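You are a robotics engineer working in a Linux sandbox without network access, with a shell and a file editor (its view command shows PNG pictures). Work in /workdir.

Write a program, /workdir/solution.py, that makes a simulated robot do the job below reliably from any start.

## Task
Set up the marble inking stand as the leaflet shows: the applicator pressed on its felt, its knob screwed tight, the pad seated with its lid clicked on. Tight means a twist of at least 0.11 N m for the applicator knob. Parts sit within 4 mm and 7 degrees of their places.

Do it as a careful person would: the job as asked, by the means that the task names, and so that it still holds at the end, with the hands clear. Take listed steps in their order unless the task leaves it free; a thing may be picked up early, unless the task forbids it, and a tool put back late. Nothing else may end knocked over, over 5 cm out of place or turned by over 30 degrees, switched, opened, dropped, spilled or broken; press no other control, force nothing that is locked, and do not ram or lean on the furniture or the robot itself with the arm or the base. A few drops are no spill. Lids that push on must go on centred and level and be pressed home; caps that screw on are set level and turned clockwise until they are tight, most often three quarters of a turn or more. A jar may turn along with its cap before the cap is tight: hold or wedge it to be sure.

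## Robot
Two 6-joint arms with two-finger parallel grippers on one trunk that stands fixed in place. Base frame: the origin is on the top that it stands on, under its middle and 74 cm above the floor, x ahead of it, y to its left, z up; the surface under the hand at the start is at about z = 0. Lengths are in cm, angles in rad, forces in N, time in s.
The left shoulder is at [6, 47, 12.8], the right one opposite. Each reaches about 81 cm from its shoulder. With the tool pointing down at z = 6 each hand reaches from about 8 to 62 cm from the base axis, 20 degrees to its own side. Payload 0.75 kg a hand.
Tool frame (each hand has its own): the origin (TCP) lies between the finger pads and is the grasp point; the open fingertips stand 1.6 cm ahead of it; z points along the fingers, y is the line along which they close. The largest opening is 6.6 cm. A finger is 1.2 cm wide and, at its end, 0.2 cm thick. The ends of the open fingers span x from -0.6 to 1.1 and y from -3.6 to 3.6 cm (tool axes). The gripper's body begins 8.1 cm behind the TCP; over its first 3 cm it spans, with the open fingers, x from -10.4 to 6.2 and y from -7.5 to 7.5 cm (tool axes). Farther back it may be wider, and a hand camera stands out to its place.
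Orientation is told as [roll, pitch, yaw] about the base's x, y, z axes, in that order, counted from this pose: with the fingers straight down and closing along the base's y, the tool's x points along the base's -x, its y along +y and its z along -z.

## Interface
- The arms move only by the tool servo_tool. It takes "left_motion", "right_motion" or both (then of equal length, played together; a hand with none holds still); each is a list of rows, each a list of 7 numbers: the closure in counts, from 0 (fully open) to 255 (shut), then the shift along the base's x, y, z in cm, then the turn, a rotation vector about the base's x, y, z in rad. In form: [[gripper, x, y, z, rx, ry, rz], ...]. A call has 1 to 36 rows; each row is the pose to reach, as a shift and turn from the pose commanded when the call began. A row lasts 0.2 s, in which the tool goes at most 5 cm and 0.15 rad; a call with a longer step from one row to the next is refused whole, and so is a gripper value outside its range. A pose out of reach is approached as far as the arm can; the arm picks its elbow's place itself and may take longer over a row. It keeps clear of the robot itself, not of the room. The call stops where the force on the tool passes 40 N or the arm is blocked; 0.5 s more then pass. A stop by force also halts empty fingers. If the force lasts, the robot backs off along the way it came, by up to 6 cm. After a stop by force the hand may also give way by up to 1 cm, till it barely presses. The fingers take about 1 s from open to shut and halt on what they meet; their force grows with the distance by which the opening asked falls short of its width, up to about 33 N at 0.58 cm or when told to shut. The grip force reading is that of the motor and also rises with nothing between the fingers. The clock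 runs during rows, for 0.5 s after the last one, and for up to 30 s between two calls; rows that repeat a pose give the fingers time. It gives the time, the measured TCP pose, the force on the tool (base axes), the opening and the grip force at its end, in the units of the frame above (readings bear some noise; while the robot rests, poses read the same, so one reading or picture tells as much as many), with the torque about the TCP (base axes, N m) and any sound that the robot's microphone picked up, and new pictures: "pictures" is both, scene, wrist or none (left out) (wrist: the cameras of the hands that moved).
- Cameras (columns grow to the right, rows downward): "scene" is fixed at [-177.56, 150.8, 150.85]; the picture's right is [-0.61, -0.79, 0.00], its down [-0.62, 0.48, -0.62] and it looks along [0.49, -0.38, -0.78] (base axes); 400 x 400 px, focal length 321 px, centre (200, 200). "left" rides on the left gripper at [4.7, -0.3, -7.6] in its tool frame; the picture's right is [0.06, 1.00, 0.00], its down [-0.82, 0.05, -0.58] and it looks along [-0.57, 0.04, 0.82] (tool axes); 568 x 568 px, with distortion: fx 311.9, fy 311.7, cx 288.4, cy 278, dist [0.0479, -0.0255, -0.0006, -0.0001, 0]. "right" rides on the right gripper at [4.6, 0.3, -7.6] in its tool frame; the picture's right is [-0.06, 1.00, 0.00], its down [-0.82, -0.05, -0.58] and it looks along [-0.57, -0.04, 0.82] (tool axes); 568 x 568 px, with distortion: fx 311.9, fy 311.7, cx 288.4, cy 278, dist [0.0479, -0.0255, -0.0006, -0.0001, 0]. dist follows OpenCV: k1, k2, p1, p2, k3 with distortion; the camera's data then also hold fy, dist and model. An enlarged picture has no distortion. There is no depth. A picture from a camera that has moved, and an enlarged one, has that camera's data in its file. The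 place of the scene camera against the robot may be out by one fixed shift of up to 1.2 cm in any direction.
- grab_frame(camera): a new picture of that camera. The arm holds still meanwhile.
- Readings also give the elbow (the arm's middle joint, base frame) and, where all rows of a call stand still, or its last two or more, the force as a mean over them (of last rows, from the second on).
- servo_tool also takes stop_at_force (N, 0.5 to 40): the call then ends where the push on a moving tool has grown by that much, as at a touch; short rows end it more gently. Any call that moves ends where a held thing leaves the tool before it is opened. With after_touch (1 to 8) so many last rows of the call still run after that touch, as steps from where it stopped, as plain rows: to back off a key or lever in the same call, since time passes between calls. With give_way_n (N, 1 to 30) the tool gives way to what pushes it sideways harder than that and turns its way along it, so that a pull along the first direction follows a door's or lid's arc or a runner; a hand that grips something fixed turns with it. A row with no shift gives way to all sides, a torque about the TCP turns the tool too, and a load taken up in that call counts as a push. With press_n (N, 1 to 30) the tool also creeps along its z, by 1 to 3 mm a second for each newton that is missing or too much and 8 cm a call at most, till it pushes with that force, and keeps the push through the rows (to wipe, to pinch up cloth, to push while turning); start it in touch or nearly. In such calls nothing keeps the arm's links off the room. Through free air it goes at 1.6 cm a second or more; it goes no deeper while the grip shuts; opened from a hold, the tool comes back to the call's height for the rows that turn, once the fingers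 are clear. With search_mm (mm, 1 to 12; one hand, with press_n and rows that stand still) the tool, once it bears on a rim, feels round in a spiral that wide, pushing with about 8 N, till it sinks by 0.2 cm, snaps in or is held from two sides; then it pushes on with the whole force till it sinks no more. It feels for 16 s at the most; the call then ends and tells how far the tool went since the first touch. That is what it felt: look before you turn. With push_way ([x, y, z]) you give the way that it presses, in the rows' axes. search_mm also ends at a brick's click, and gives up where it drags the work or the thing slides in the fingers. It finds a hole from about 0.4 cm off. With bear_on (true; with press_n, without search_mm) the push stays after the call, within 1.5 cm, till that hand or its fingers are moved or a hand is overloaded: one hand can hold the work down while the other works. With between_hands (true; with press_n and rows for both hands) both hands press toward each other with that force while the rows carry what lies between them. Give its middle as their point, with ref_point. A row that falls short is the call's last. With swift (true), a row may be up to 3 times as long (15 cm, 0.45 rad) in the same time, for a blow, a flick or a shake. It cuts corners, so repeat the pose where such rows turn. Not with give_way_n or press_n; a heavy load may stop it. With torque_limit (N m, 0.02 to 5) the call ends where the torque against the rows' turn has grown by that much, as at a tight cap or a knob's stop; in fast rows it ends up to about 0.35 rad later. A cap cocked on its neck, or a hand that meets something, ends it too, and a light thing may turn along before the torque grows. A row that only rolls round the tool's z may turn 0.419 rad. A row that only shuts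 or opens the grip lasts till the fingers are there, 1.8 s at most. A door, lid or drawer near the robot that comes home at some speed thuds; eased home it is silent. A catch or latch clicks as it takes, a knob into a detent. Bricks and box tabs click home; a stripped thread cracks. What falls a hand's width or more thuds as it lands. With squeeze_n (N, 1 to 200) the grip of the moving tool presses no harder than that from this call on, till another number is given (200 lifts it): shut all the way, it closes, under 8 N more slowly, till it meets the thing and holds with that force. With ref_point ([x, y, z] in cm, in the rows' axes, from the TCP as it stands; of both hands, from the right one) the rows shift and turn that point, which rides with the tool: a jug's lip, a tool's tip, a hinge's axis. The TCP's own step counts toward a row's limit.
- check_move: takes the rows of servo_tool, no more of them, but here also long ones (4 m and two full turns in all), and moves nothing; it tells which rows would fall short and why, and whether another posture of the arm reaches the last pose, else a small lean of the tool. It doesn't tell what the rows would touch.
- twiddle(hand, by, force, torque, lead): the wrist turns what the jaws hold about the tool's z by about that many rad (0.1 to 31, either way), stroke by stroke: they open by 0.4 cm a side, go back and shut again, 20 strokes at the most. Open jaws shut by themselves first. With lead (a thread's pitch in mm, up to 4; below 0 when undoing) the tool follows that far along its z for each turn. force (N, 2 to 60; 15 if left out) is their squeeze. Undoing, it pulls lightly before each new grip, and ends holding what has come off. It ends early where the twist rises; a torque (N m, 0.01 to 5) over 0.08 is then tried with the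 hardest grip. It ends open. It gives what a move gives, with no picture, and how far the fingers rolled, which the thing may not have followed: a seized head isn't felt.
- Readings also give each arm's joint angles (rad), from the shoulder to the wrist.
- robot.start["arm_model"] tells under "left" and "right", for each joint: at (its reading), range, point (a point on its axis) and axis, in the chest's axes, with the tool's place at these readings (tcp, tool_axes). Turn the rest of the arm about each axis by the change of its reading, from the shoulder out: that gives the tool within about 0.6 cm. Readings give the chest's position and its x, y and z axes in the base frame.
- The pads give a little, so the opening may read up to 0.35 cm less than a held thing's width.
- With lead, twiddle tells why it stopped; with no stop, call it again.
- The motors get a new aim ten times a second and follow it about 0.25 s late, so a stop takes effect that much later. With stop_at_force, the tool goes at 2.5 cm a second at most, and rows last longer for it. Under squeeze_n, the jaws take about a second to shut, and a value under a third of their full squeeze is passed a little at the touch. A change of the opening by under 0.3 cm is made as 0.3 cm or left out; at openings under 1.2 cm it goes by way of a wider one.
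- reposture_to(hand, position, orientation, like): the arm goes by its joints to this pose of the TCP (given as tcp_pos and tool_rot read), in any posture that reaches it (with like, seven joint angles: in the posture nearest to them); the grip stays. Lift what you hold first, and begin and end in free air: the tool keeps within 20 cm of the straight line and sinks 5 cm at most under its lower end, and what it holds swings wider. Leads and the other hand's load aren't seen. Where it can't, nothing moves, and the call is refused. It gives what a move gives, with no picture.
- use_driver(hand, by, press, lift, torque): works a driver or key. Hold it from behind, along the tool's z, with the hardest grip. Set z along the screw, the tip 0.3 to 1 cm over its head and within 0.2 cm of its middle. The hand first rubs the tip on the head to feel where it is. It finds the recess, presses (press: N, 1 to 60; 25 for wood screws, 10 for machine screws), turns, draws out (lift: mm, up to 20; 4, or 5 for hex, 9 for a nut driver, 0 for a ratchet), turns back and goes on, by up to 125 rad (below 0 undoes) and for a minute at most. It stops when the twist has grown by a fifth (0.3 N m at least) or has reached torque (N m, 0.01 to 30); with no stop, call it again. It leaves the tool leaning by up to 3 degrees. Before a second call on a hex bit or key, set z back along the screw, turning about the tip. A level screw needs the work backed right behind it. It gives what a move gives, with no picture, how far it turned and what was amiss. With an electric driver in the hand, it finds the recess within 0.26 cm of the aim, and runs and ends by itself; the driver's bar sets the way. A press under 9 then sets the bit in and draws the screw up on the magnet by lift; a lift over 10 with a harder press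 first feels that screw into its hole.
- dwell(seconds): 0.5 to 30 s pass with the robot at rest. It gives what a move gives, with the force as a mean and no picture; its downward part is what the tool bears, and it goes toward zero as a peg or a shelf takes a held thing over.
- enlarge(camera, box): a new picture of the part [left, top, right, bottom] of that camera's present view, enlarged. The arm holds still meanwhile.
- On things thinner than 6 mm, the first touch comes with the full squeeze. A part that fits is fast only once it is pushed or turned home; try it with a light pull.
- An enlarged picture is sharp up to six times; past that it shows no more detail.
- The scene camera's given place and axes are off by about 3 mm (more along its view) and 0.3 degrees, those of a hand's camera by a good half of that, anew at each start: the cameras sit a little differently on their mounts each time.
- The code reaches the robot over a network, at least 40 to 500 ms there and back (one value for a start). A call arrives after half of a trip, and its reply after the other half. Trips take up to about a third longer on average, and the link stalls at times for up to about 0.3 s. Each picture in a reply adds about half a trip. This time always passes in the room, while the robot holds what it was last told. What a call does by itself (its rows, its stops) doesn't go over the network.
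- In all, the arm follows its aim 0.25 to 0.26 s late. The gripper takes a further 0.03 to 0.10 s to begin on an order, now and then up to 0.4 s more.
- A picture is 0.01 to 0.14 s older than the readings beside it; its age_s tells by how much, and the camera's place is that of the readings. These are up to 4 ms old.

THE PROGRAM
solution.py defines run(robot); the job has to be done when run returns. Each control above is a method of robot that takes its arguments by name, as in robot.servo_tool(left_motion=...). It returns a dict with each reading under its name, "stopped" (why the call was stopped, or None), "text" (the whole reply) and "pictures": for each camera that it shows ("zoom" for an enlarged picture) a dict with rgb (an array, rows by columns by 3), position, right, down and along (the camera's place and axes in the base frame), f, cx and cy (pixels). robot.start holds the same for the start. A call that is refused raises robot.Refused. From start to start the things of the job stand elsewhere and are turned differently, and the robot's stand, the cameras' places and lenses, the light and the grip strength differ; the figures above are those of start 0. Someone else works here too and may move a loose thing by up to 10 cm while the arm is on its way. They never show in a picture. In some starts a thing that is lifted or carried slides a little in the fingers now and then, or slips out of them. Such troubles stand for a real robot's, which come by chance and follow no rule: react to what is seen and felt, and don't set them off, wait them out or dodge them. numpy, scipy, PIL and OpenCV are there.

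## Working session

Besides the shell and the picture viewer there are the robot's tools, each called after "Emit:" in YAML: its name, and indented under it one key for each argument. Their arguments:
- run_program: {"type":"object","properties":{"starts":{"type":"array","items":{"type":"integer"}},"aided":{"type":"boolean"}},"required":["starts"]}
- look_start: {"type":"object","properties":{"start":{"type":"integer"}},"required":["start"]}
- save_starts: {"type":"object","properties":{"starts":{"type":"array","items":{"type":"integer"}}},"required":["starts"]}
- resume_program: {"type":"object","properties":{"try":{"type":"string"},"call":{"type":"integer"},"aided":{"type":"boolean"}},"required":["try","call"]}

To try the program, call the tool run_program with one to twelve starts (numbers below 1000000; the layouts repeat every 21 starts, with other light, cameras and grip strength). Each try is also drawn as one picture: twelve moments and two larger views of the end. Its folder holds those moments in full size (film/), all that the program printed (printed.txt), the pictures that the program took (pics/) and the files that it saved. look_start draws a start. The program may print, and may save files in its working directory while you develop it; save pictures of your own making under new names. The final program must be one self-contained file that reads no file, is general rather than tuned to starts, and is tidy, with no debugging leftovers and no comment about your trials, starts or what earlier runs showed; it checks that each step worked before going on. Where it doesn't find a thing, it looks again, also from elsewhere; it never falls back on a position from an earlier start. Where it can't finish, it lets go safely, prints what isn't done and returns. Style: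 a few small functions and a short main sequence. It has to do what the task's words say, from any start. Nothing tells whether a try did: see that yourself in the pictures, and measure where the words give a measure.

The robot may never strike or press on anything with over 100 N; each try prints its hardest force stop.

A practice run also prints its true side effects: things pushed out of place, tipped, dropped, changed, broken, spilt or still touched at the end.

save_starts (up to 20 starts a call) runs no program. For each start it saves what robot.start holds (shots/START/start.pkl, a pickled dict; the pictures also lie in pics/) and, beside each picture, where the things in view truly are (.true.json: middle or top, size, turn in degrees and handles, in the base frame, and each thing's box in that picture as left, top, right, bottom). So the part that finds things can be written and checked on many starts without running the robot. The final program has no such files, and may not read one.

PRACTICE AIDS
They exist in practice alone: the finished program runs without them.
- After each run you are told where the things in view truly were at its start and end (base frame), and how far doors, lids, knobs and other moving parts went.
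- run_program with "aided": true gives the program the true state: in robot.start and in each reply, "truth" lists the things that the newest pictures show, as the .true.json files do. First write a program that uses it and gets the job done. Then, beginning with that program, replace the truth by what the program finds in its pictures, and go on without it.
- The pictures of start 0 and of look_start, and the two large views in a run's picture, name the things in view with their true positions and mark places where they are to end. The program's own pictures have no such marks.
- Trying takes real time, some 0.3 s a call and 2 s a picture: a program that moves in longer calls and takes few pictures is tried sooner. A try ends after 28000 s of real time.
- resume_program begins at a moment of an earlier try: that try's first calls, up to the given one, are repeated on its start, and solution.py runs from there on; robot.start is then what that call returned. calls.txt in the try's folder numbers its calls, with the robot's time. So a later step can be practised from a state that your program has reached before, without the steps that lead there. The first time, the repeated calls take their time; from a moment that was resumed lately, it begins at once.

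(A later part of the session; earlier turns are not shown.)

```bash
cd /workdir; awk -F'[][]' '$2>=300 && $2<=410' runs/032_start16/out.txt | grep -E "LOCATED|survey|PRINT|take|seize" | cut -c1-165 | head -24; echo; awk -F'[][]' '$2>=170 && $2<=560' runs/032_start18/out.txt | grep -E "LOCATED|survey|PRINT|seize|INSPECT|stroke|insert|hold"| cut -c1-165 | head -50;  echo; awk -F'[][]' '$2>=439' runs/032_start26/out.txt | grep -E "locate|survey|PRINT|take|seize" | cut -c1-165 | head -24
```

```text
[300] PRINT knob: injected drop
[309]   LOCATED knob False ([4.6, 3.8, 1.4], 90)
[309] PRINT knob: the knob is not to be found
[319] survey {'stand': [22.1, 0.5], 'lid': [26.3, -19.1], 'pad': [1.5, -27.5], 'block': [18.1, -4.7], 'felt': [18.2, -4.6], 'knob': [15.8, -7.5]}
[326]   LOCATED knob False ([4.6, 3.8, 1.4], 90)
[326] PRINT knob: the knob is not to be found
[336] survey {'stand': [22.5, 0.5], 'lid': [26.3, -19.1], 'pad': [1.5, -27.5], 'block': [18.1, -4.7], 'felt': [18.2, -4.6], 'knob': [-1.7, -35.2]}
[345]   LOCATED knob False ([4.6, 3.8, 1.4], 90)
[345] PRINT knob: the knob is not to be found
[355] survey {'stand': [22.1, -3.0], 'lid': [26.3, -19.1], 'pad': [1.5, -27.5], 'block': [18.1, -4.7], 'felt': [18.2, -4.6], 'knob': [13.7, 35.5]}
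[360]   LOCATED block (array([18. , -4.4,  2.2]), 5) ([18.4, -3.5, 3.2], 0)
[364]    take block moved [-1.1  2.8 -5.9  1.2  0.8 -1.1] su 0.86/1.00 at [-4.   1.3 79.1]
[367]    take block moved [ 1.7  0.3  0.6 -0.8 -2.8  0.3] su 0.88/1.00 at [-1.1  0.8 53.1]
[369]    take block moved [0.7 0.6 0.  0.3 0.2 0.1] su 0.88/1.00 at [-1.7  0.7 31. ]
[371]   seize block left lean 14 w 3.5 Fz 1.5 [ 3.4 -0.1 10.3]
[404]   LOCATED knob False ([4.6, 3.8, 1.4], 90)
[404] PRINT knob: the knob is not to be found

[176] INSPECT block True [-1.1 -0.8 -0.1] tilt 0.8 su 0.98/1.00 true [-0.5 -0.6 -0.5  0.   0. ]
[180]   LOCATED knob (array([22. ,  4.3,  1.6]), 9) ([22.2, 3.8, 3.3], 180)
[193]   seize knob right lean 13 w 2.74 Fz 3.3 [-0.5 -4.6 20.8]
[195]    hold knob [ 0.8 -0.   4.   2.7 -4.5 -0. ] su 0.43/0.65 w 2.74 tips [-0.5 -4.6 20.8]
[195] PRINT knob: the knob has slipped in the fingers
[202] INSPECT block False [ 0.7 -1.2  4.1] tilt 0.7 su 0.85/0.62 true [-0.5 -0.6 -0.5  0.   0. ]
[202] INSPECT block False [ 0.7 -1.2  4.1] tilt 0.7 su 0.85/0.62 true [-0.5 -0.6 -0.5  0.   0. ]
[204]   LOCATED block (array([14.6, -2.4,  1.8]), 3) ([14.9, -2.7, 3.2], 0)
[219]   seize block right lean 2 w 3.5 Fz 7.8 [-5.2  0.1  6.5]
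[221]    hold block [ 0.1  0.2  0.4  0.4 -1.5  0.1] su 0.71/0.82 w 3.5 tips [-5.1 -0.1  6.2]
[224]    hold block [ 0.3  0.1 -0.5  0.2 -2.2  0. ] su 0.70/0.81 w 3.5 tips [-5.2 -0.   6.9]
[230]    insert [-0.1  0.3  0.2  0.3 -0.1 -0.2] st 0.85/0.46 est [-0.1  0.3  0.2] true [-0.5 -0.6  0.5  0.   3. ] Fz 10.8
[241] INSPECT block True [ 1.7 -0.3  0.1] tilt 2.2 su 0.92/0.45 true [-1.3  0.  -0.5  0.   0. ]
[243]   LOCATED knob (array([21.6,  4.3,  1.1]), 7) ([21.9, 3.8, 3.3], 180)
[264]   seize knob right lean 10 w 2.72 Fz 2.9 [ 2.8 -2.6 29.5]
[266] PRINT knob: injected drop
[271] INSPECT block False [ 0.7 -0.1  3.7] tilt 2.1 su 0.95/0.62 true [-0.5 -0.6 -0.5  0.   0. ]
[271] INSPECT block False [ 0.7 -0.1  3.7] tilt 2.1 su 0.95/0.62 true [-0.5 -0.6 -0.5  0.   0. ]
[273]   LOCATED block (array([14.6, -2.5,  1.8]), 3) ([14.9, -2.8, 3.2], 0)
[286]   seize block right lean 10 w 3.5 Fz 6.8 [-2.8 -1.   7.6]
[288]    hold block [-0.2 -0.  -4.6 -0.1 -1.  -0.1] su 0.82/0.81 w 3.5 tips [-2.4  0.  12.2]
[297]    insert [ 0.4 -0.1 -0.6 -0.2 -0.   0.2] st 0.91/0.55 est [ 0.4 -0.1 -0.6] true [-0.5 -0.6 -0.5  1.   0. ] Fz 10.2
[310] INSPECT block True [-1.3 -0.4  0.1] tilt 2.6 su 0.84/0.53 true [-0.5 -0.6 -0.5  1.   0. ]
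[312]   LOCATED knob (array([22.1,  3.6,  2.7]), 4) ([22.2, 3.4, 3.3], 180)
[325]   seize knob right lean 7 w 2.67 Fz 2.9 [ 0.5 -5.8 18.8]
[327]    hold knob [ 0.1  4.   3.6 12.1 -0.  -0. ] su 0.71/0.65 w 2.67 tips [-0.1 -6.4 16.9]
[330]    hold knob [ 0.  -1.6  0.1 -0.5  0.1 -0. ] su 0.67/0.63 w 2.66 tips [-0.1 -4.9 16.8]
[344]    hold knob [ 0.  -0.6  0.  -0.4  0.  -0. ] su 0.68/0.63 w 2.64 tips [-0.1 -4.4 16.7]
[348]    ROOM -1.7 insert move
[350]    insert [-0.3  0.5 -2.1 -0.  -0.2 -0.1] st 0.92/0.35 est [-0.5  0.3  4.4] true [ -2.9   2.7  15.5  47.  163. ] Fz 2.3
[351]    stroke 15 Mz 0.07 Fz -0.8 w 2.64 at [-3.6 -0.1 31.6]
[355] PRINT knob: the fingers missed
[368] survey {'stand': [19.7, -1.2], 'lid': [27.4, -15.6], 'pad': [9.9, -19.4], 'block': [14.7, -2.7], 'felt': [14.3, -4.1], 'knob': [14.1, 35.9]}
[370] INSPECT block True [0.9 0.7 3.2] tilt 1.7 su 0.90/0.60 true [-1.3  0.  -0.5  1.   0. ]
[377]   LOCATED knob (array([ 17.8, -10.4,   1. ]), 76) ([18.6, -8.7, 1.3], 76)
[389]   seize knob left lean 16 w 3.7 Fz 4.1 [ 3.7  0.2 17.4]
[391]    hold knob [-2.3 -0.8 -0.4 -0.2 -0.3  0. ] su 0.68/0.68 w 3.7 tips [ 6.1  1.  19.3]
[408]   LOCATED knob (array([20.7,  1.6,  2.9]), 86) ([21.6, 2.8, 2.7], 76)
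[419]   seize knob left lean 26 w 2.66 Fz 0.9 [ 0.5  1.7 24.2]
[421]    hold knob [ 2.8 -0.1 -0.2 -0.6 -2.1  0. ] su 0.85/0.74 w 2.66 tips [-1.4 -0.1 24.5]
[438]   LOCATED knob (array([20.5,  0.7,  2.7]), 3) ([20.9, 2.2, 3.3], 0)
[451]   seize knob left lean 1 w 2.62 Fz 5.3 [-0.6  4.9 17.2]
[453]    hold knob [ 0.2  0.9 -0.1  2.3 -0.1  0. ] su 0.87/0.64 w 2.62 tips [-0.2  4.7 17.1]
[456]    hold knob [ 0.2 -0.5  1.3 -3.2  0.2 -0. ] su 1.00/0.61 w 2.62 tips [-0.2  4.4 16.2]
[468]    insert [-1.1  2.5  2.3 -0.  -0.3 -0.2] st 0.96/0.25 est [-1.2 -2.5  8.8] true [-0.1 -4.8  8.5 75.   5. ] Fz 9.2
[470]    hold knob [ 0.4 -1.6  0.2 -4.1 -0.3  0. ] su 0.93/0.61 w 2.62 tips [-0.3  4.8 16.3]
[476]    insert [-1.1  2.   2.6  0.2 -0.1  0.2] st 0.96/0.25 est [-0.8 -2.1  9.1] true [ 0.4 -2.7  7.5 77.   4. ] Fz 5.6
[478]    hold knob [ 0.9 -0.7 -1.6  0.4 -1.1 -0. ] su 0.77/0.62 w 2.62 tips [-0.6  5.6 17.9]
[488]    insert [-2.9 -0.   2.9  0.1  0.2  0.7] st 0.96/0.26 est [ 1.9 -2.2  9.4] true [ 1.8 -2.5 10.5 77.   6. ] Fz 11.9
[490]    hold knob [ 0.2 -2.3  1.9 -4.9 -0.3 -0. ] su 0.71/0.63 w 2.62 tips [-0.1  6.5 16.6]

[439] PRINT lid: injected drop
[446]   locate lid 4 [18.5 -1.7  1.7] lean 3 su 0.70/1.00 [([15.2, -10.0, 0.7], 180)]
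[446]   locate lid 13 [ 14.7 -10.8   0.3] lean 11 su 0.70/0.92 [([15.2, -10.0, 0.7], 180)]
[446]   locate lid 13 [ 14.7 -10.8   0.3] lean 11 su 0.70/0.92 [([15.2, -10.0, 0.7], 180)]
[448]   locate lid 4 [ 14.8 -11.1  -0.5] lean 2 su 0.80/1.00 [([15.2, -10.0, 0.7], 180)]
[448]   locate lid 13 [ 14.8 -11.1  -0.5] lean 2 su 0.80/1.00 [([15.2, -10.0, 0.7], 180)]
[448]   locate lid 13 [ 14.8 -11.1  -0.5] lean 2 su 0.80/1.00 [([15.2, -10.0, 0.7], 180)]
[450]   locate lid 4 [18.5 -1.7  1.8] lean 2 su 0.69/1.00 [([15.2, -10.0, 0.7], 180)]
[450]   locate lid 13 [ 16.  -11.6   0.6] lean 28 su 0.68/0.56 [([15.2, -10.0, 0.7], 180)]
[450]   locate lid 13 [18.5 -1.6  1.8] lean 1 su 0.69/1.00 [([15.2, -10.0, 0.7], 180)]
[450] PRINT lid: the lid is not to be found
[460] survey {'stand': [20.4, -2.6], 'lid': [13.4, -12.1], 'pad': [18.8, -1.4], 'block': [26.2, -4.6], 'felt': [26.6, -3.5], 'knob': [26.7, -4.4]}
[464]   locate lid 4 [ 14.6 -10.8   0.6] lean 9 su 0.65/1.00 [([15.2, -10.0, 0.7], 180)]
[464]   locate lid 13 [ 14.7 -11.3  -0.1] lean 12 su 0.66/1.00 [([15.2, -10.0, 0.7], 180)]
[464]   locate lid 13 [ 14.7 -11.3  -0.1] lean 12 su 0.66/1.00 [([15.2, -10.0, 0.7], 180)]
[468]    take lid moved [ 0.1 -2.5 -3.6  1.1 -5.8  1.9] su 0.66/1.00 at [ 0.8 -2.  98.6]
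[468]   seize lid right lean 11 w 6.59 Fz 2.2 None
[468] PRINT lid: the lid has moved
[472]   locate lid 4 [ 14.9 -11.2  -0.5] lean 3 su 0.75/1.00 [([15.2, -10.0, 0.7], 180)]
[472]   locate lid 13 [ 14.9 -11.2  -0.5] lean 4 su 0.75/1.00 [([15.2, -10.0, 0.7], 180)]
[476]    take lid moved [-0.9  2.1  1.1  1.8  0.8 -0. ] su 0.75/1.00 at [-0.4 -1.6 91.4]
[476]   seize lid right lean 4 w 6.59 Fz 2.7 None
[476] PRINT lid: the lid has moved
[480]   locate lid 4 [ 15.  -11.    0.4] lean 2 su 0.71/1.00 [([15.2, -10.0, 0.7], 180)]
```

```bash
cd /workdir; wc -l src/*.py
```

```text
   56 src/10_geometry.py
   64 src/20_shapes.py
  240 src/30_vision.py
  197 src/40_arm.py
  134 src/50_find.py
  235 src/60_handle.py
  158 src/70_knob.py
   68 src/80_job.py
 1152 total
```

```bash
cd /workdir; cat src/10_geometry.py src/20_shapes.py src/30_vision.py
```

```text
import math
from contextlib import suppress
from dataclasses import dataclass, field
from itertools import groupby, product

import cv2
import numpy as np
from scipy.ndimage import gaussian_filter, maximum_filter1d
from scipy.spatial.distance import cdist
from scipy.spatial.transform import Rotation

UP = np.array([0.0, 0.0, 1.0])


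# ---------------------------------------------------------------- poses (4 x 4, cm and rad)

def shift(x=0.0, y=0.0, z=0.0):
    pose = np.eye(4)
    pose[:3, 3] = x, y, z
    return pose


def turn(x=0.0, y=0.0, z=0.0):
    pose = np.eye(4)
    pose[:3, :3] = Rotation.from_rotvec([x, y, z]).as_matrix()
    return pose


def offset(step):
    return shift(*step[:3]) @ turn(*step[3:])


def as_step(pose):
    return np.r_[pose[:3, 3], Rotation.from_matrix(pose[:3, :3]).as_rotvec()]


def between(a, b):
    """Pose b in the frame of pose a."""
    return np.linalg.inv(a) @ b


def place(pose, points):
    return np.asarray(points, float) @ pose[:3, :3].T + pose[:3, 3]


def heading(pose):
    return math.atan2(pose[1, 0], pose[0, 0])


def lean(pose):
    return math.acos(np.clip(pose[2, 2], -1, 1))


DOWN = turn(y=math.pi)
HALF_TURN = turn(z=math.pi)



# ---------------------------------------------------------------- the things, as convex pieces

# Weights on log R, G, B that make a piece stand out from the table.
WHITE, DARK, WOOD, STEEL = (0, 0.2, 0.8), (-0.3, -0.7, 0), (2.2, -2.4, 0), (-1.5, 0, 1.5)
EITHER = (0.3, 0.7, 0)    # lighter or darker, as the light falls


def slab(length, width, low, high, x=0.0, bevel=0.0):
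    corners = np.array(list(product((-1, 1), repeat=3)), float)
    half = np.array([length, width, high - low]) / 2 - bevel
    rounding = np.array([d for d in product((0, 1), repeat=3) if any(d)], float)
    rounding *= bevel / np.linalg.norm(rounding, axis=1, keepdims=True)
    return (corners[:, None] * (half + rounding)).reshape(-1, 3) + [x, 0, (low + high) / 2]


def turned(*profile):
    angles = np.linspace(0, 2 * math.pi, 40, endpoint=False)
    return np.array([[r * math.cos(a), r * math.sin(a), z] for r, z in profile for a in angles])


@dataclass(eq=False)
class Shape:
    """Solid pieces that give the outline, and marks on top of them; z = 0 is the underside."""
    name: str
    tone: tuple
    size: tuple
    pieces: list
    marks: list = field(default_factory=list)

    @property
    def points(self):
        return np.vstack(self.pieces + [cloud for cloud, _ in self.marks])


STAND_TOP, POCKET_FLOOR, SMALL_POCKET, LARGE_POCKET = 2.1, 1.45, -4.7, 3.6
BLOCK_TOP, STUD_TOP, PAD_SHOULDER, LID_TOP = 2.0, 2.95, 1.4, 1.3
KNOB_MIDDLE, KNOB_HEAD, KNOB_TOP = 2.1, 2.7, 3.8

STAND = Shape("stand", WHITE, (17.6, 9.6, STAND_TOP),
              [np.vstack([turned((0.8, STAND_TOP)) + [8 * a, 4 * b, 0] for a in (-1, 1) for b in (-1, 1)])],
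              [(slab(5.76, 3.76, STAND_TOP, STAND_TOP, SMALL_POCKET), DARK),
               (slab(7.76, 5.36, STAND_TOP, STAND_TOP, LARGE_POCKET), DARK)])
FELT = Shape("felt", WHITE, (5.4, 3.4, 0.3), [slab(5.4, 3.4, 0, 0.3, bevel=0.1)])
BLOCK = Shape("block", WOOD, (5.6, 3.6, BLOCK_TOP), [slab(5.6, 3.6, 0, BLOCK_TOP, bevel=0.08)],
              [(turned((0.3, BLOCK_TOP), (0.3, STUD_TOP)), STEEL)])
PAD = Shape("pad", DARK, (7.6, 5.2, 2.3),
            [slab(7.6, 5.2, 0, PAD_SHOULDER, bevel=0.21), slab(6.9, 4.5, 1, 1.9, bevel=0.12),
             slab(6.18, 3.78, 1, 2.3, bevel=0.1)],
            [(slab(6.18, 3.78, 1.8, 2.3, bevel=0.1), EITHER)])
LID = Shape("lid", DARK, (7.6, 5.2, LID_TOP), [slab(7.6, 5.2, 0, LID_TOP, bevel=0.04)],
            [(slab(5.3, 4.25, LID_TOP, LID_TOP, 0.67), WHITE)])
KNOB = Shape("knob", WOOD, (3.5, 2.7, 2.8),
             [turned((0.98, 0), (1.0, 0.3), (0.77, 0.8)), turned((0.77, 0.8), (0.77, 1.38)),
              turned((0.77, 1.38), (1.09, 1.75), (1.3, 2.07), (1.39, 2.45), (1.4, 2.7), (1.36, 3.1), (1.2, 3.5),
                     (0.95, KNOB_TOP))])
ON_ITS_SIDE = shift(z=1.4) @ turn(y=1.46) @ shift(z=-KNOB_MIDDLE)


def finger(width, side):
    """Tip corners (near and far from the camera) and a point up each of their edges, in the tool frame."""
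    points = np.array([[0.94, 0, 1.58], [-0.11, 0, 1.58], [1.57, 2.3, -2.4], [-1.81, 0.47, -2.97]])
    return (points + [0, width / 2, 0]) * [1, side, 1]

# ---------------------------------------------------------------- seeing

def camera_pose(shot):
    pose = shift(*shot["position"])
    pose[:3, :3] = Rotation.from_matrix(np.array([shot["right"], shot["down"], shot["along"]]).T).as_matrix()
    return pose


class Picture:
    """An undistorted hand picture, the poses of its tool and camera, and the pixels that the fingers hide."""

    def __init__(self, shot, tool, camera, width, table):
        self.lens = np.array([[shot["f"], 0, shot["cx"]], [0, shot.get("fy", shot["f"]), shot["cy"]], [0, 0, 1]])
        size = shot["rgb"].shape[1::-1]
        maps = cv2.initUndistortRectifyMap(self.lens, np.array(shot.get("dist", [0.0] * 5)), None, self.lens,
                                           size, cv2.CV_32FC1)
        self.rgb = cv2.remap(shot["rgb"], *maps, cv2.INTER_CUBIC, borderMode=cv2.BORDER_REPLICATE)
        self.smooth = cv2.GaussianBlur(self.rgb.astype(np.float32), (0, 0), 0.7) + 20
        self.log = np.log(self.smooth)
        self.tool, self.camera = tool, camera
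        self.border = (np.minimum(*maps) < 2) | (maps[0] > size[0] - 3) | (maps[1] > size[1] - 3)
        self.hidden = self.border | self.mask([self.finger_outline(width, side) for side in (-1, 1)], 4)
        warm = self.log[~self.hidden & (self.log[..., 0] - self.log[..., 2] > 0.3)]
        self.table = np.median(warm, axis=0) if table is None else table

    def pixels(self, points):
        seen = (points - self.camera[:3, 3]) @ self.camera[:3, :3] @ self.lens.T
        return seen[..., :2] / np.maximum(seen[..., 2:], 0.3)

    def finger_outline(self, width, side):
        near, far, outer, inner = self.pixels(place(self.tool, finger(width, side)))
        return np.array([outer, near, far, far + 9 * (inner - far), outer + [side * 900, 900], outer + [side * 900, -20]])

    def mask(self, polygons, margin):
        mask = np.zeros(self.rgb.shape[:2], np.uint8)
        for polygon in polygons:
            cv2.fillPoly(mask, [np.round(polygon).astype(np.int32)], 1)
        return cv2.dilate(mask, np.ones((2 * margin + 1,) * 2, np.uint8)) > 0

    def hull(self, points):
        return cv2.convexHull(self.pixels(points).astype(np.float32))[:, 0]

    def covered(self, things, margin=4):
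        return self.mask([self.hull(place(pose, piece)) for shape, pose in things for piece in shape.pieces], margin)


def lookup(image, pixels, outside=0):
    pixels = pixels.astype(np.float32)
    flat = pixels.reshape(len(pixels), -1, 2)
    values = cv2.remap(image, flat[..., 0], flat[..., 1], cv2.INTER_LINEAR, borderValue=(outside,) * 3)
    return values.reshape(pixels.shape[:-1] + image.shape[2:])


def outline(picture, shape, pose):
    """Points (own frame) along a shape's outline and marks, with outward pixel normals and tones."""
    hulls = [picture.hull(place(pose, piece)) for piece in shape.pieces]
    found = []
    for index, (cloud, tone) in enumerate([(piece, shape.tone) for piece in shape.pieces] + shape.marks):
        pixels = picture.pixels(place(pose, cloud))
        ring = cv2.convexHull(pixels.astype(np.float32), returnPoints=False)[:, 0]
        sides = pixels[np.roll(ring, -1)] - pixels[ring]
        lengths = np.linalg.norm(sides, axis=1)
        ends = np.cumsum(lengths)
        along = np.arange(1, ends[-1], max(2.5, ends[-1] / 110))
        k = np.searchsorted(ends, along)
        back = ((ends[k] - along) / lengths[k])[:, None]
        points = cloud[ring[k]] * back + cloud[np.roll(ring, -1)[k]] * (1 - back)
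        normals = sides[k][:, ::-1] * [1, -1] / lengths[k, None]
        keep = np.ones(len(points), bool)
        for other, hull in enumerate(hulls):
            if other != index < len(hulls) or shape.pieces[other][:, 2].max() > cloud[:, 2].max():
                probes = picture.pixels(place(pose, points)) + normals
                keep &= [cv2.pointPolygonTest(hull, tuple(p), False) < 0 for p in probes]
        found.append((points[keep], normals[keep], np.tile(tone, (keep.sum(), 1))))
    return [np.vstack(column) for column in zip(*found)]


def edge_profiles(picture, pixels, normals, tones, hidden, reach):
    """How sharply the tone falls outward, at each half pixel within reach of the expected edge."""
    steps = np.arange(-reach - 1, reach + 1.1, 0.5)
    lines = pixels[:, None] + steps[:, None] * normals[:, None]
    beside = normals[:, None, ::-1] * [1, -1]
    level = sum(lookup(picture.smooth, lines + k * beside, outside=20) for k in (-2, -1, 0, 1, 2))
    fall = ((level[:, :-4] - level[:, 4:]) / maximum_filter1d(level, 17, axis=1)[:, 2:-2] @ tones[:, :, None])[..., 0]
    fall = np.maximum(fall, -fall * (tones == EITHER).all(axis=1, keepdims=True))
    blind = lookup(hidden, lines, outside=1) > 0
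    return fall * ~(blind[:, :-4] | blind[:, 4:]), ~blind[:, 2:-2]


def search(profiles, slopes, centre, spread):
    """The pose step, drawn about centre, that puts the outline on the strongest edges."""
    random = np.random.default_rng(0)
    rows, middle = np.arange(len(profiles)), profiles.shape[1] // 2
    profiles = profiles / (profiles.max(axis=1, keepdims=True) + 0.08)
    mean, scatter = np.zeros(6), np.diag(spread ** 2)
    for blur in middle / 14 * 0.68 ** np.arange(7):
        soft = cv2.dilate(profiles, np.ones((1, 2 * round(blur) + 1), np.uint8))
        soft = np.pad(cv2.GaussianBlur(soft, (0, 0), blur + 0.5, sigmaY=0.01), ((0, 0), (1, 1)))
        steps = random.multivariate_normal(mean, scatter, 1500)
        columns = np.clip(np.round(2 * steps @ slopes.T).astype(int) + middle + 1, 0, 2 * middle + 2)
        score = soft[rows, columns].mean(axis=1) - 0.004 * (((steps - centre) / spread) ** 2).sum(axis=1)
        best = steps[np.argsort(score)[-40:]]
        mean, scatter = best.mean(axis=0), 1.5 * np.cov(best.T)
    return best[-1]


def nearest_edges(profiles):
    """Distance to each profile's main peak, favouring near ones, and that peak's height."""
    steps = (np.arange(profiles.shape[1]) - profiles.shape[1] // 2) / 2
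    k = 1 + np.argmax((profiles * np.exp(-0.5 * (steps / (0.8 * steps[-1])) ** 2))[:, 1:-1], axis=1)
    low, top, high = (profiles[np.arange(len(k)), k + d] for d in (-1, 0, 1))
    return steps[k] + np.clip(0.25 * (low - high) / np.minimum(low - 2 * top + high, -1e-6), -1, 1), top


@dataclass
class Fit:
    pose: np.ndarray
    support: float = 0.0
    shown: float = 0.0


def fit(picture, shape, guess, spread, behind=()):
    """Fit a shape's pose to the picture's edges; spread is the guess's uncertainty in the shape's own axes."""
    spread = np.array(spread, float)
    hidden = (picture.hidden | picture.covered(behind)).astype(np.float32)
    pose = guess
    for wide, reach in ((1, 40), (0.4, 14), (0, 4), (0, 3), (0, 3), (0, 3)):
        points, normals, tones = outline(picture, shape, pose)
        pixels = picture.pixels(place(pose, points))
        slopes = np.stack([((picture.pixels(place(pose @ offset(1e-4 * axis), points)) - pixels) * normals).sum(axis=1)
                           for axis in np.eye(6)], axis=1) / 1e-4
        pull = as_step(between(pose, guess))
        if wide:
            reach = int(np.clip(3 * wide * np.linalg.norm(slopes * spread, axis=1).mean(), 5, reach))
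        profiles, clear = edge_profiles(picture, pixels, normals, tones, hidden, reach)
        shown = clear[:, 2 * reach - 3:2 * reach + 4].all(axis=1)
        if shown.sum() < 15:
            return Fit(guess)
        if wide:
            pose = pose @ offset(search(profiles[shown], slopes[shown], pull, spread))
            continue
        misses, heights = nearest_edges(profiles)
        step = np.zeros(6)
        for _ in range(5):
            weights = shown * np.minimum(heights / 0.1, 1) ** 2 / (1 + ((misses - slopes @ step) / 0.7) ** 2) ** 2
            step = np.linalg.solve(slopes.T * weights @ slopes + np.diag(spread ** -2),
                                   slopes.T @ (weights * misses) + pull / spread ** 2)
        pose = pose @ offset(step)
    return Fit(pose, ((np.abs(misses) < 1.2) & (heights > 0.05))[shown].mean(), shown.mean())


CELL, TURNS = 0.35, 36


def plan_edges(shape):
    """Points on the rectangles that a shape shows from above: x, y, outward direction (in steps) and tone."""
    rectangles = [(shape.size[0] + 0.2, shape.size[1] + 0.2, 0, shape.tone)]
    rectangles += [(*np.ptp(cloud, axis=0)[:2], cloud[:, 0].mean(), tone) for cloud, tone in shape.marks
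                   if tone not in (STEEL, EITHER)]
    for length, width, x, tone in rectangles:
        for quarter, (out, across) in enumerate([(length, width), (width, length)] * 2):
            for along in np.linspace(-0.4, 0.4, max(3, round(across / 1.1))):
                point = complex(out / 2, along * across) * 1j ** quarter + x
                yield point, quarter * TURNS // 4, tone


def spot(picture, shape, grid, allowed):
    """Score and flat pose of the best match of a shape's rectangles on a level grid of points."""
    pixels = picture.pixels(grid)
    view = lookup(cv2.GaussianBlur(picture.log, (0, 0), 0.6), pixels) - picture.table
    blind = cv2.dilate(lookup(picture.hidden.astype(np.float32), pixels, 1), np.ones((5, 5), np.uint8)) > 0
    edges, margin = list(plan_edges(shape)), 32
    directions = np.exp(2j * np.pi * np.arange(TURNS) / TURNS)
    falls = {}
    for tone in {tone for _, _, tone in edges}:
        level = view @ np.float32(tone)
        dx, dy = np.gradient(cv2.GaussianBlur(np.maximum(level, 0) if tone == shape.tone else level, (0, 0), 1))
        steep = np.hypot(dx, dy) + 1e-6
        for k, way in enumerate(directions):
            fall = np.maximum(-(dx * way.real + dy * way.imag) / steep, 0) ** 3 * steep / (steep + 0.025) * ~blind
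            fall = cv2.dilate(fall.astype(np.float32), np.ones((3, 3), np.uint8))
            falls[tone, k] = np.pad(np.where(blind, 0.3, fall), margin)
    scores = np.zeros((TURNS, *blind.shape), np.float32)
    for (k, way), (point, outward, tone) in product(enumerate(directions), edges):
        i, j = margin + round((point * way).real / CELL), margin + round((point * way).imag / CELL)
        scores[k] += falls[tone, (k + outward) % TURNS][i:i + blind.shape[0], j:j + blind.shape[1]] / len(edges)
    scores = gaussian_filter(scores, (0.7, 1, 1), mode="wrap") * allowed
    k, i, j = np.unravel_index(scores.argmax(), scores.shape)
    return float(scores[k, i, j]), shift(*grid[i, j]) @ turn(z=2 * math.pi * k / TURNS)


def level_grid(middle, reach):
    xs, ys = (np.arange(m - r, m + r, CELL) for m, r in zip(middle, reach))
    return np.stack(np.meshgrid(xs, ys, [middle[2]], indexing="ij"), axis=-1)[:, :, 0]


def fills(picture, shape, pose):
    """Whether the inside of a part's fitted outline has the tone that it should."""
    core, tone = shape.marks[0] if shape is LID else (np.vstack(shape.pieces), shape.tone)
    inside = picture.mask([picture.hull(place(pose, (core + core.mean(axis=0)) / 2))], 0) & ~picture.hidden
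    return inside.any() and np.median((picture.log[inside] - picture.table) @ tone) > (-0.3 if shape is LID else 0.05)


def find(picture, shape, near, reach, avoid=()):
    """Fits of a shape within reach of a point, away from the points to avoid; steep poses are tried last."""
    loose = (0.5, 0.5, 1.0, 0.2, 0.2, 0.1)
    spread = (0.5, 0.5, 1.0, 0.07, 0.07, 0.1) if shape in (STAND, FELT) else loose
    starts = [np.eye(4), HALF_TURN] if shape in (STAND, LID) else [np.eye(4)]
    if shape is KNOB:
        spread = (1.0, 0.5, 0.5, 0.15, 0.15, 1e-3)
        starts = [ON_ITS_SIDE, HALF_TURN @ ON_ITS_SIDE, np.eye(4)]
    flats = []
    for height in (0.3, 1.8, 3.3):
        grid = level_grid((*near[:2], height), (reach + shape.size[0] / 2 + 1,) * 2)
        allowed = np.linalg.norm(grid[..., :2] - near[:2], axis=-1) < reach
        for point in avoid:
            allowed &= np.linalg.norm(grid[..., :2] - point[:2], axis=-1) > 3.5
        score, flat = spot(picture, shape, grid, allowed)
        top = shape.size[2] * (1 if shape in (STAND, LID) else 0.5)
        flats += [flat @ shift(z=-top) @ start for start in starts if score > 0.4]
    fits = [fit(picture, shape, flat, spread) for flat in flats]
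    if shape not in (STAND, KNOB) and best_fit(fits).support < 0.8:
        fits += [fit(picture, shape, flat @ turn(*tilt), loose) for flat in flats
                 for tilt in ((0.6, 0), (-0.6, 0), (0, 0.35), (0, -0.35))]
    return fits


def best_fit(fits):
    return max(fits, key=lambda seen: seen.support * seen.shown, default=Fit(np.eye(4)))


def refit(picture, shape, guess, spread, behind=()):
    """Fit about a guess; if that is poor, also about guesses moved across the view."""
    fits = [fit(picture, shape, guess, spread, behind)]
    if fits[0].support < 0.75:
        steps = [picture.camera[:3, :2] @ step for step in product((-1.5, 0, 1.5), repeat=2) if any(step)]
        fits += [fit(picture, shape, shift(*step) @ guess, np.maximum(spread, (0.5, 0.5, 0.5, 0, 0, 0)), behind)
                 for step in steps]
    return best_fit(fits)
```

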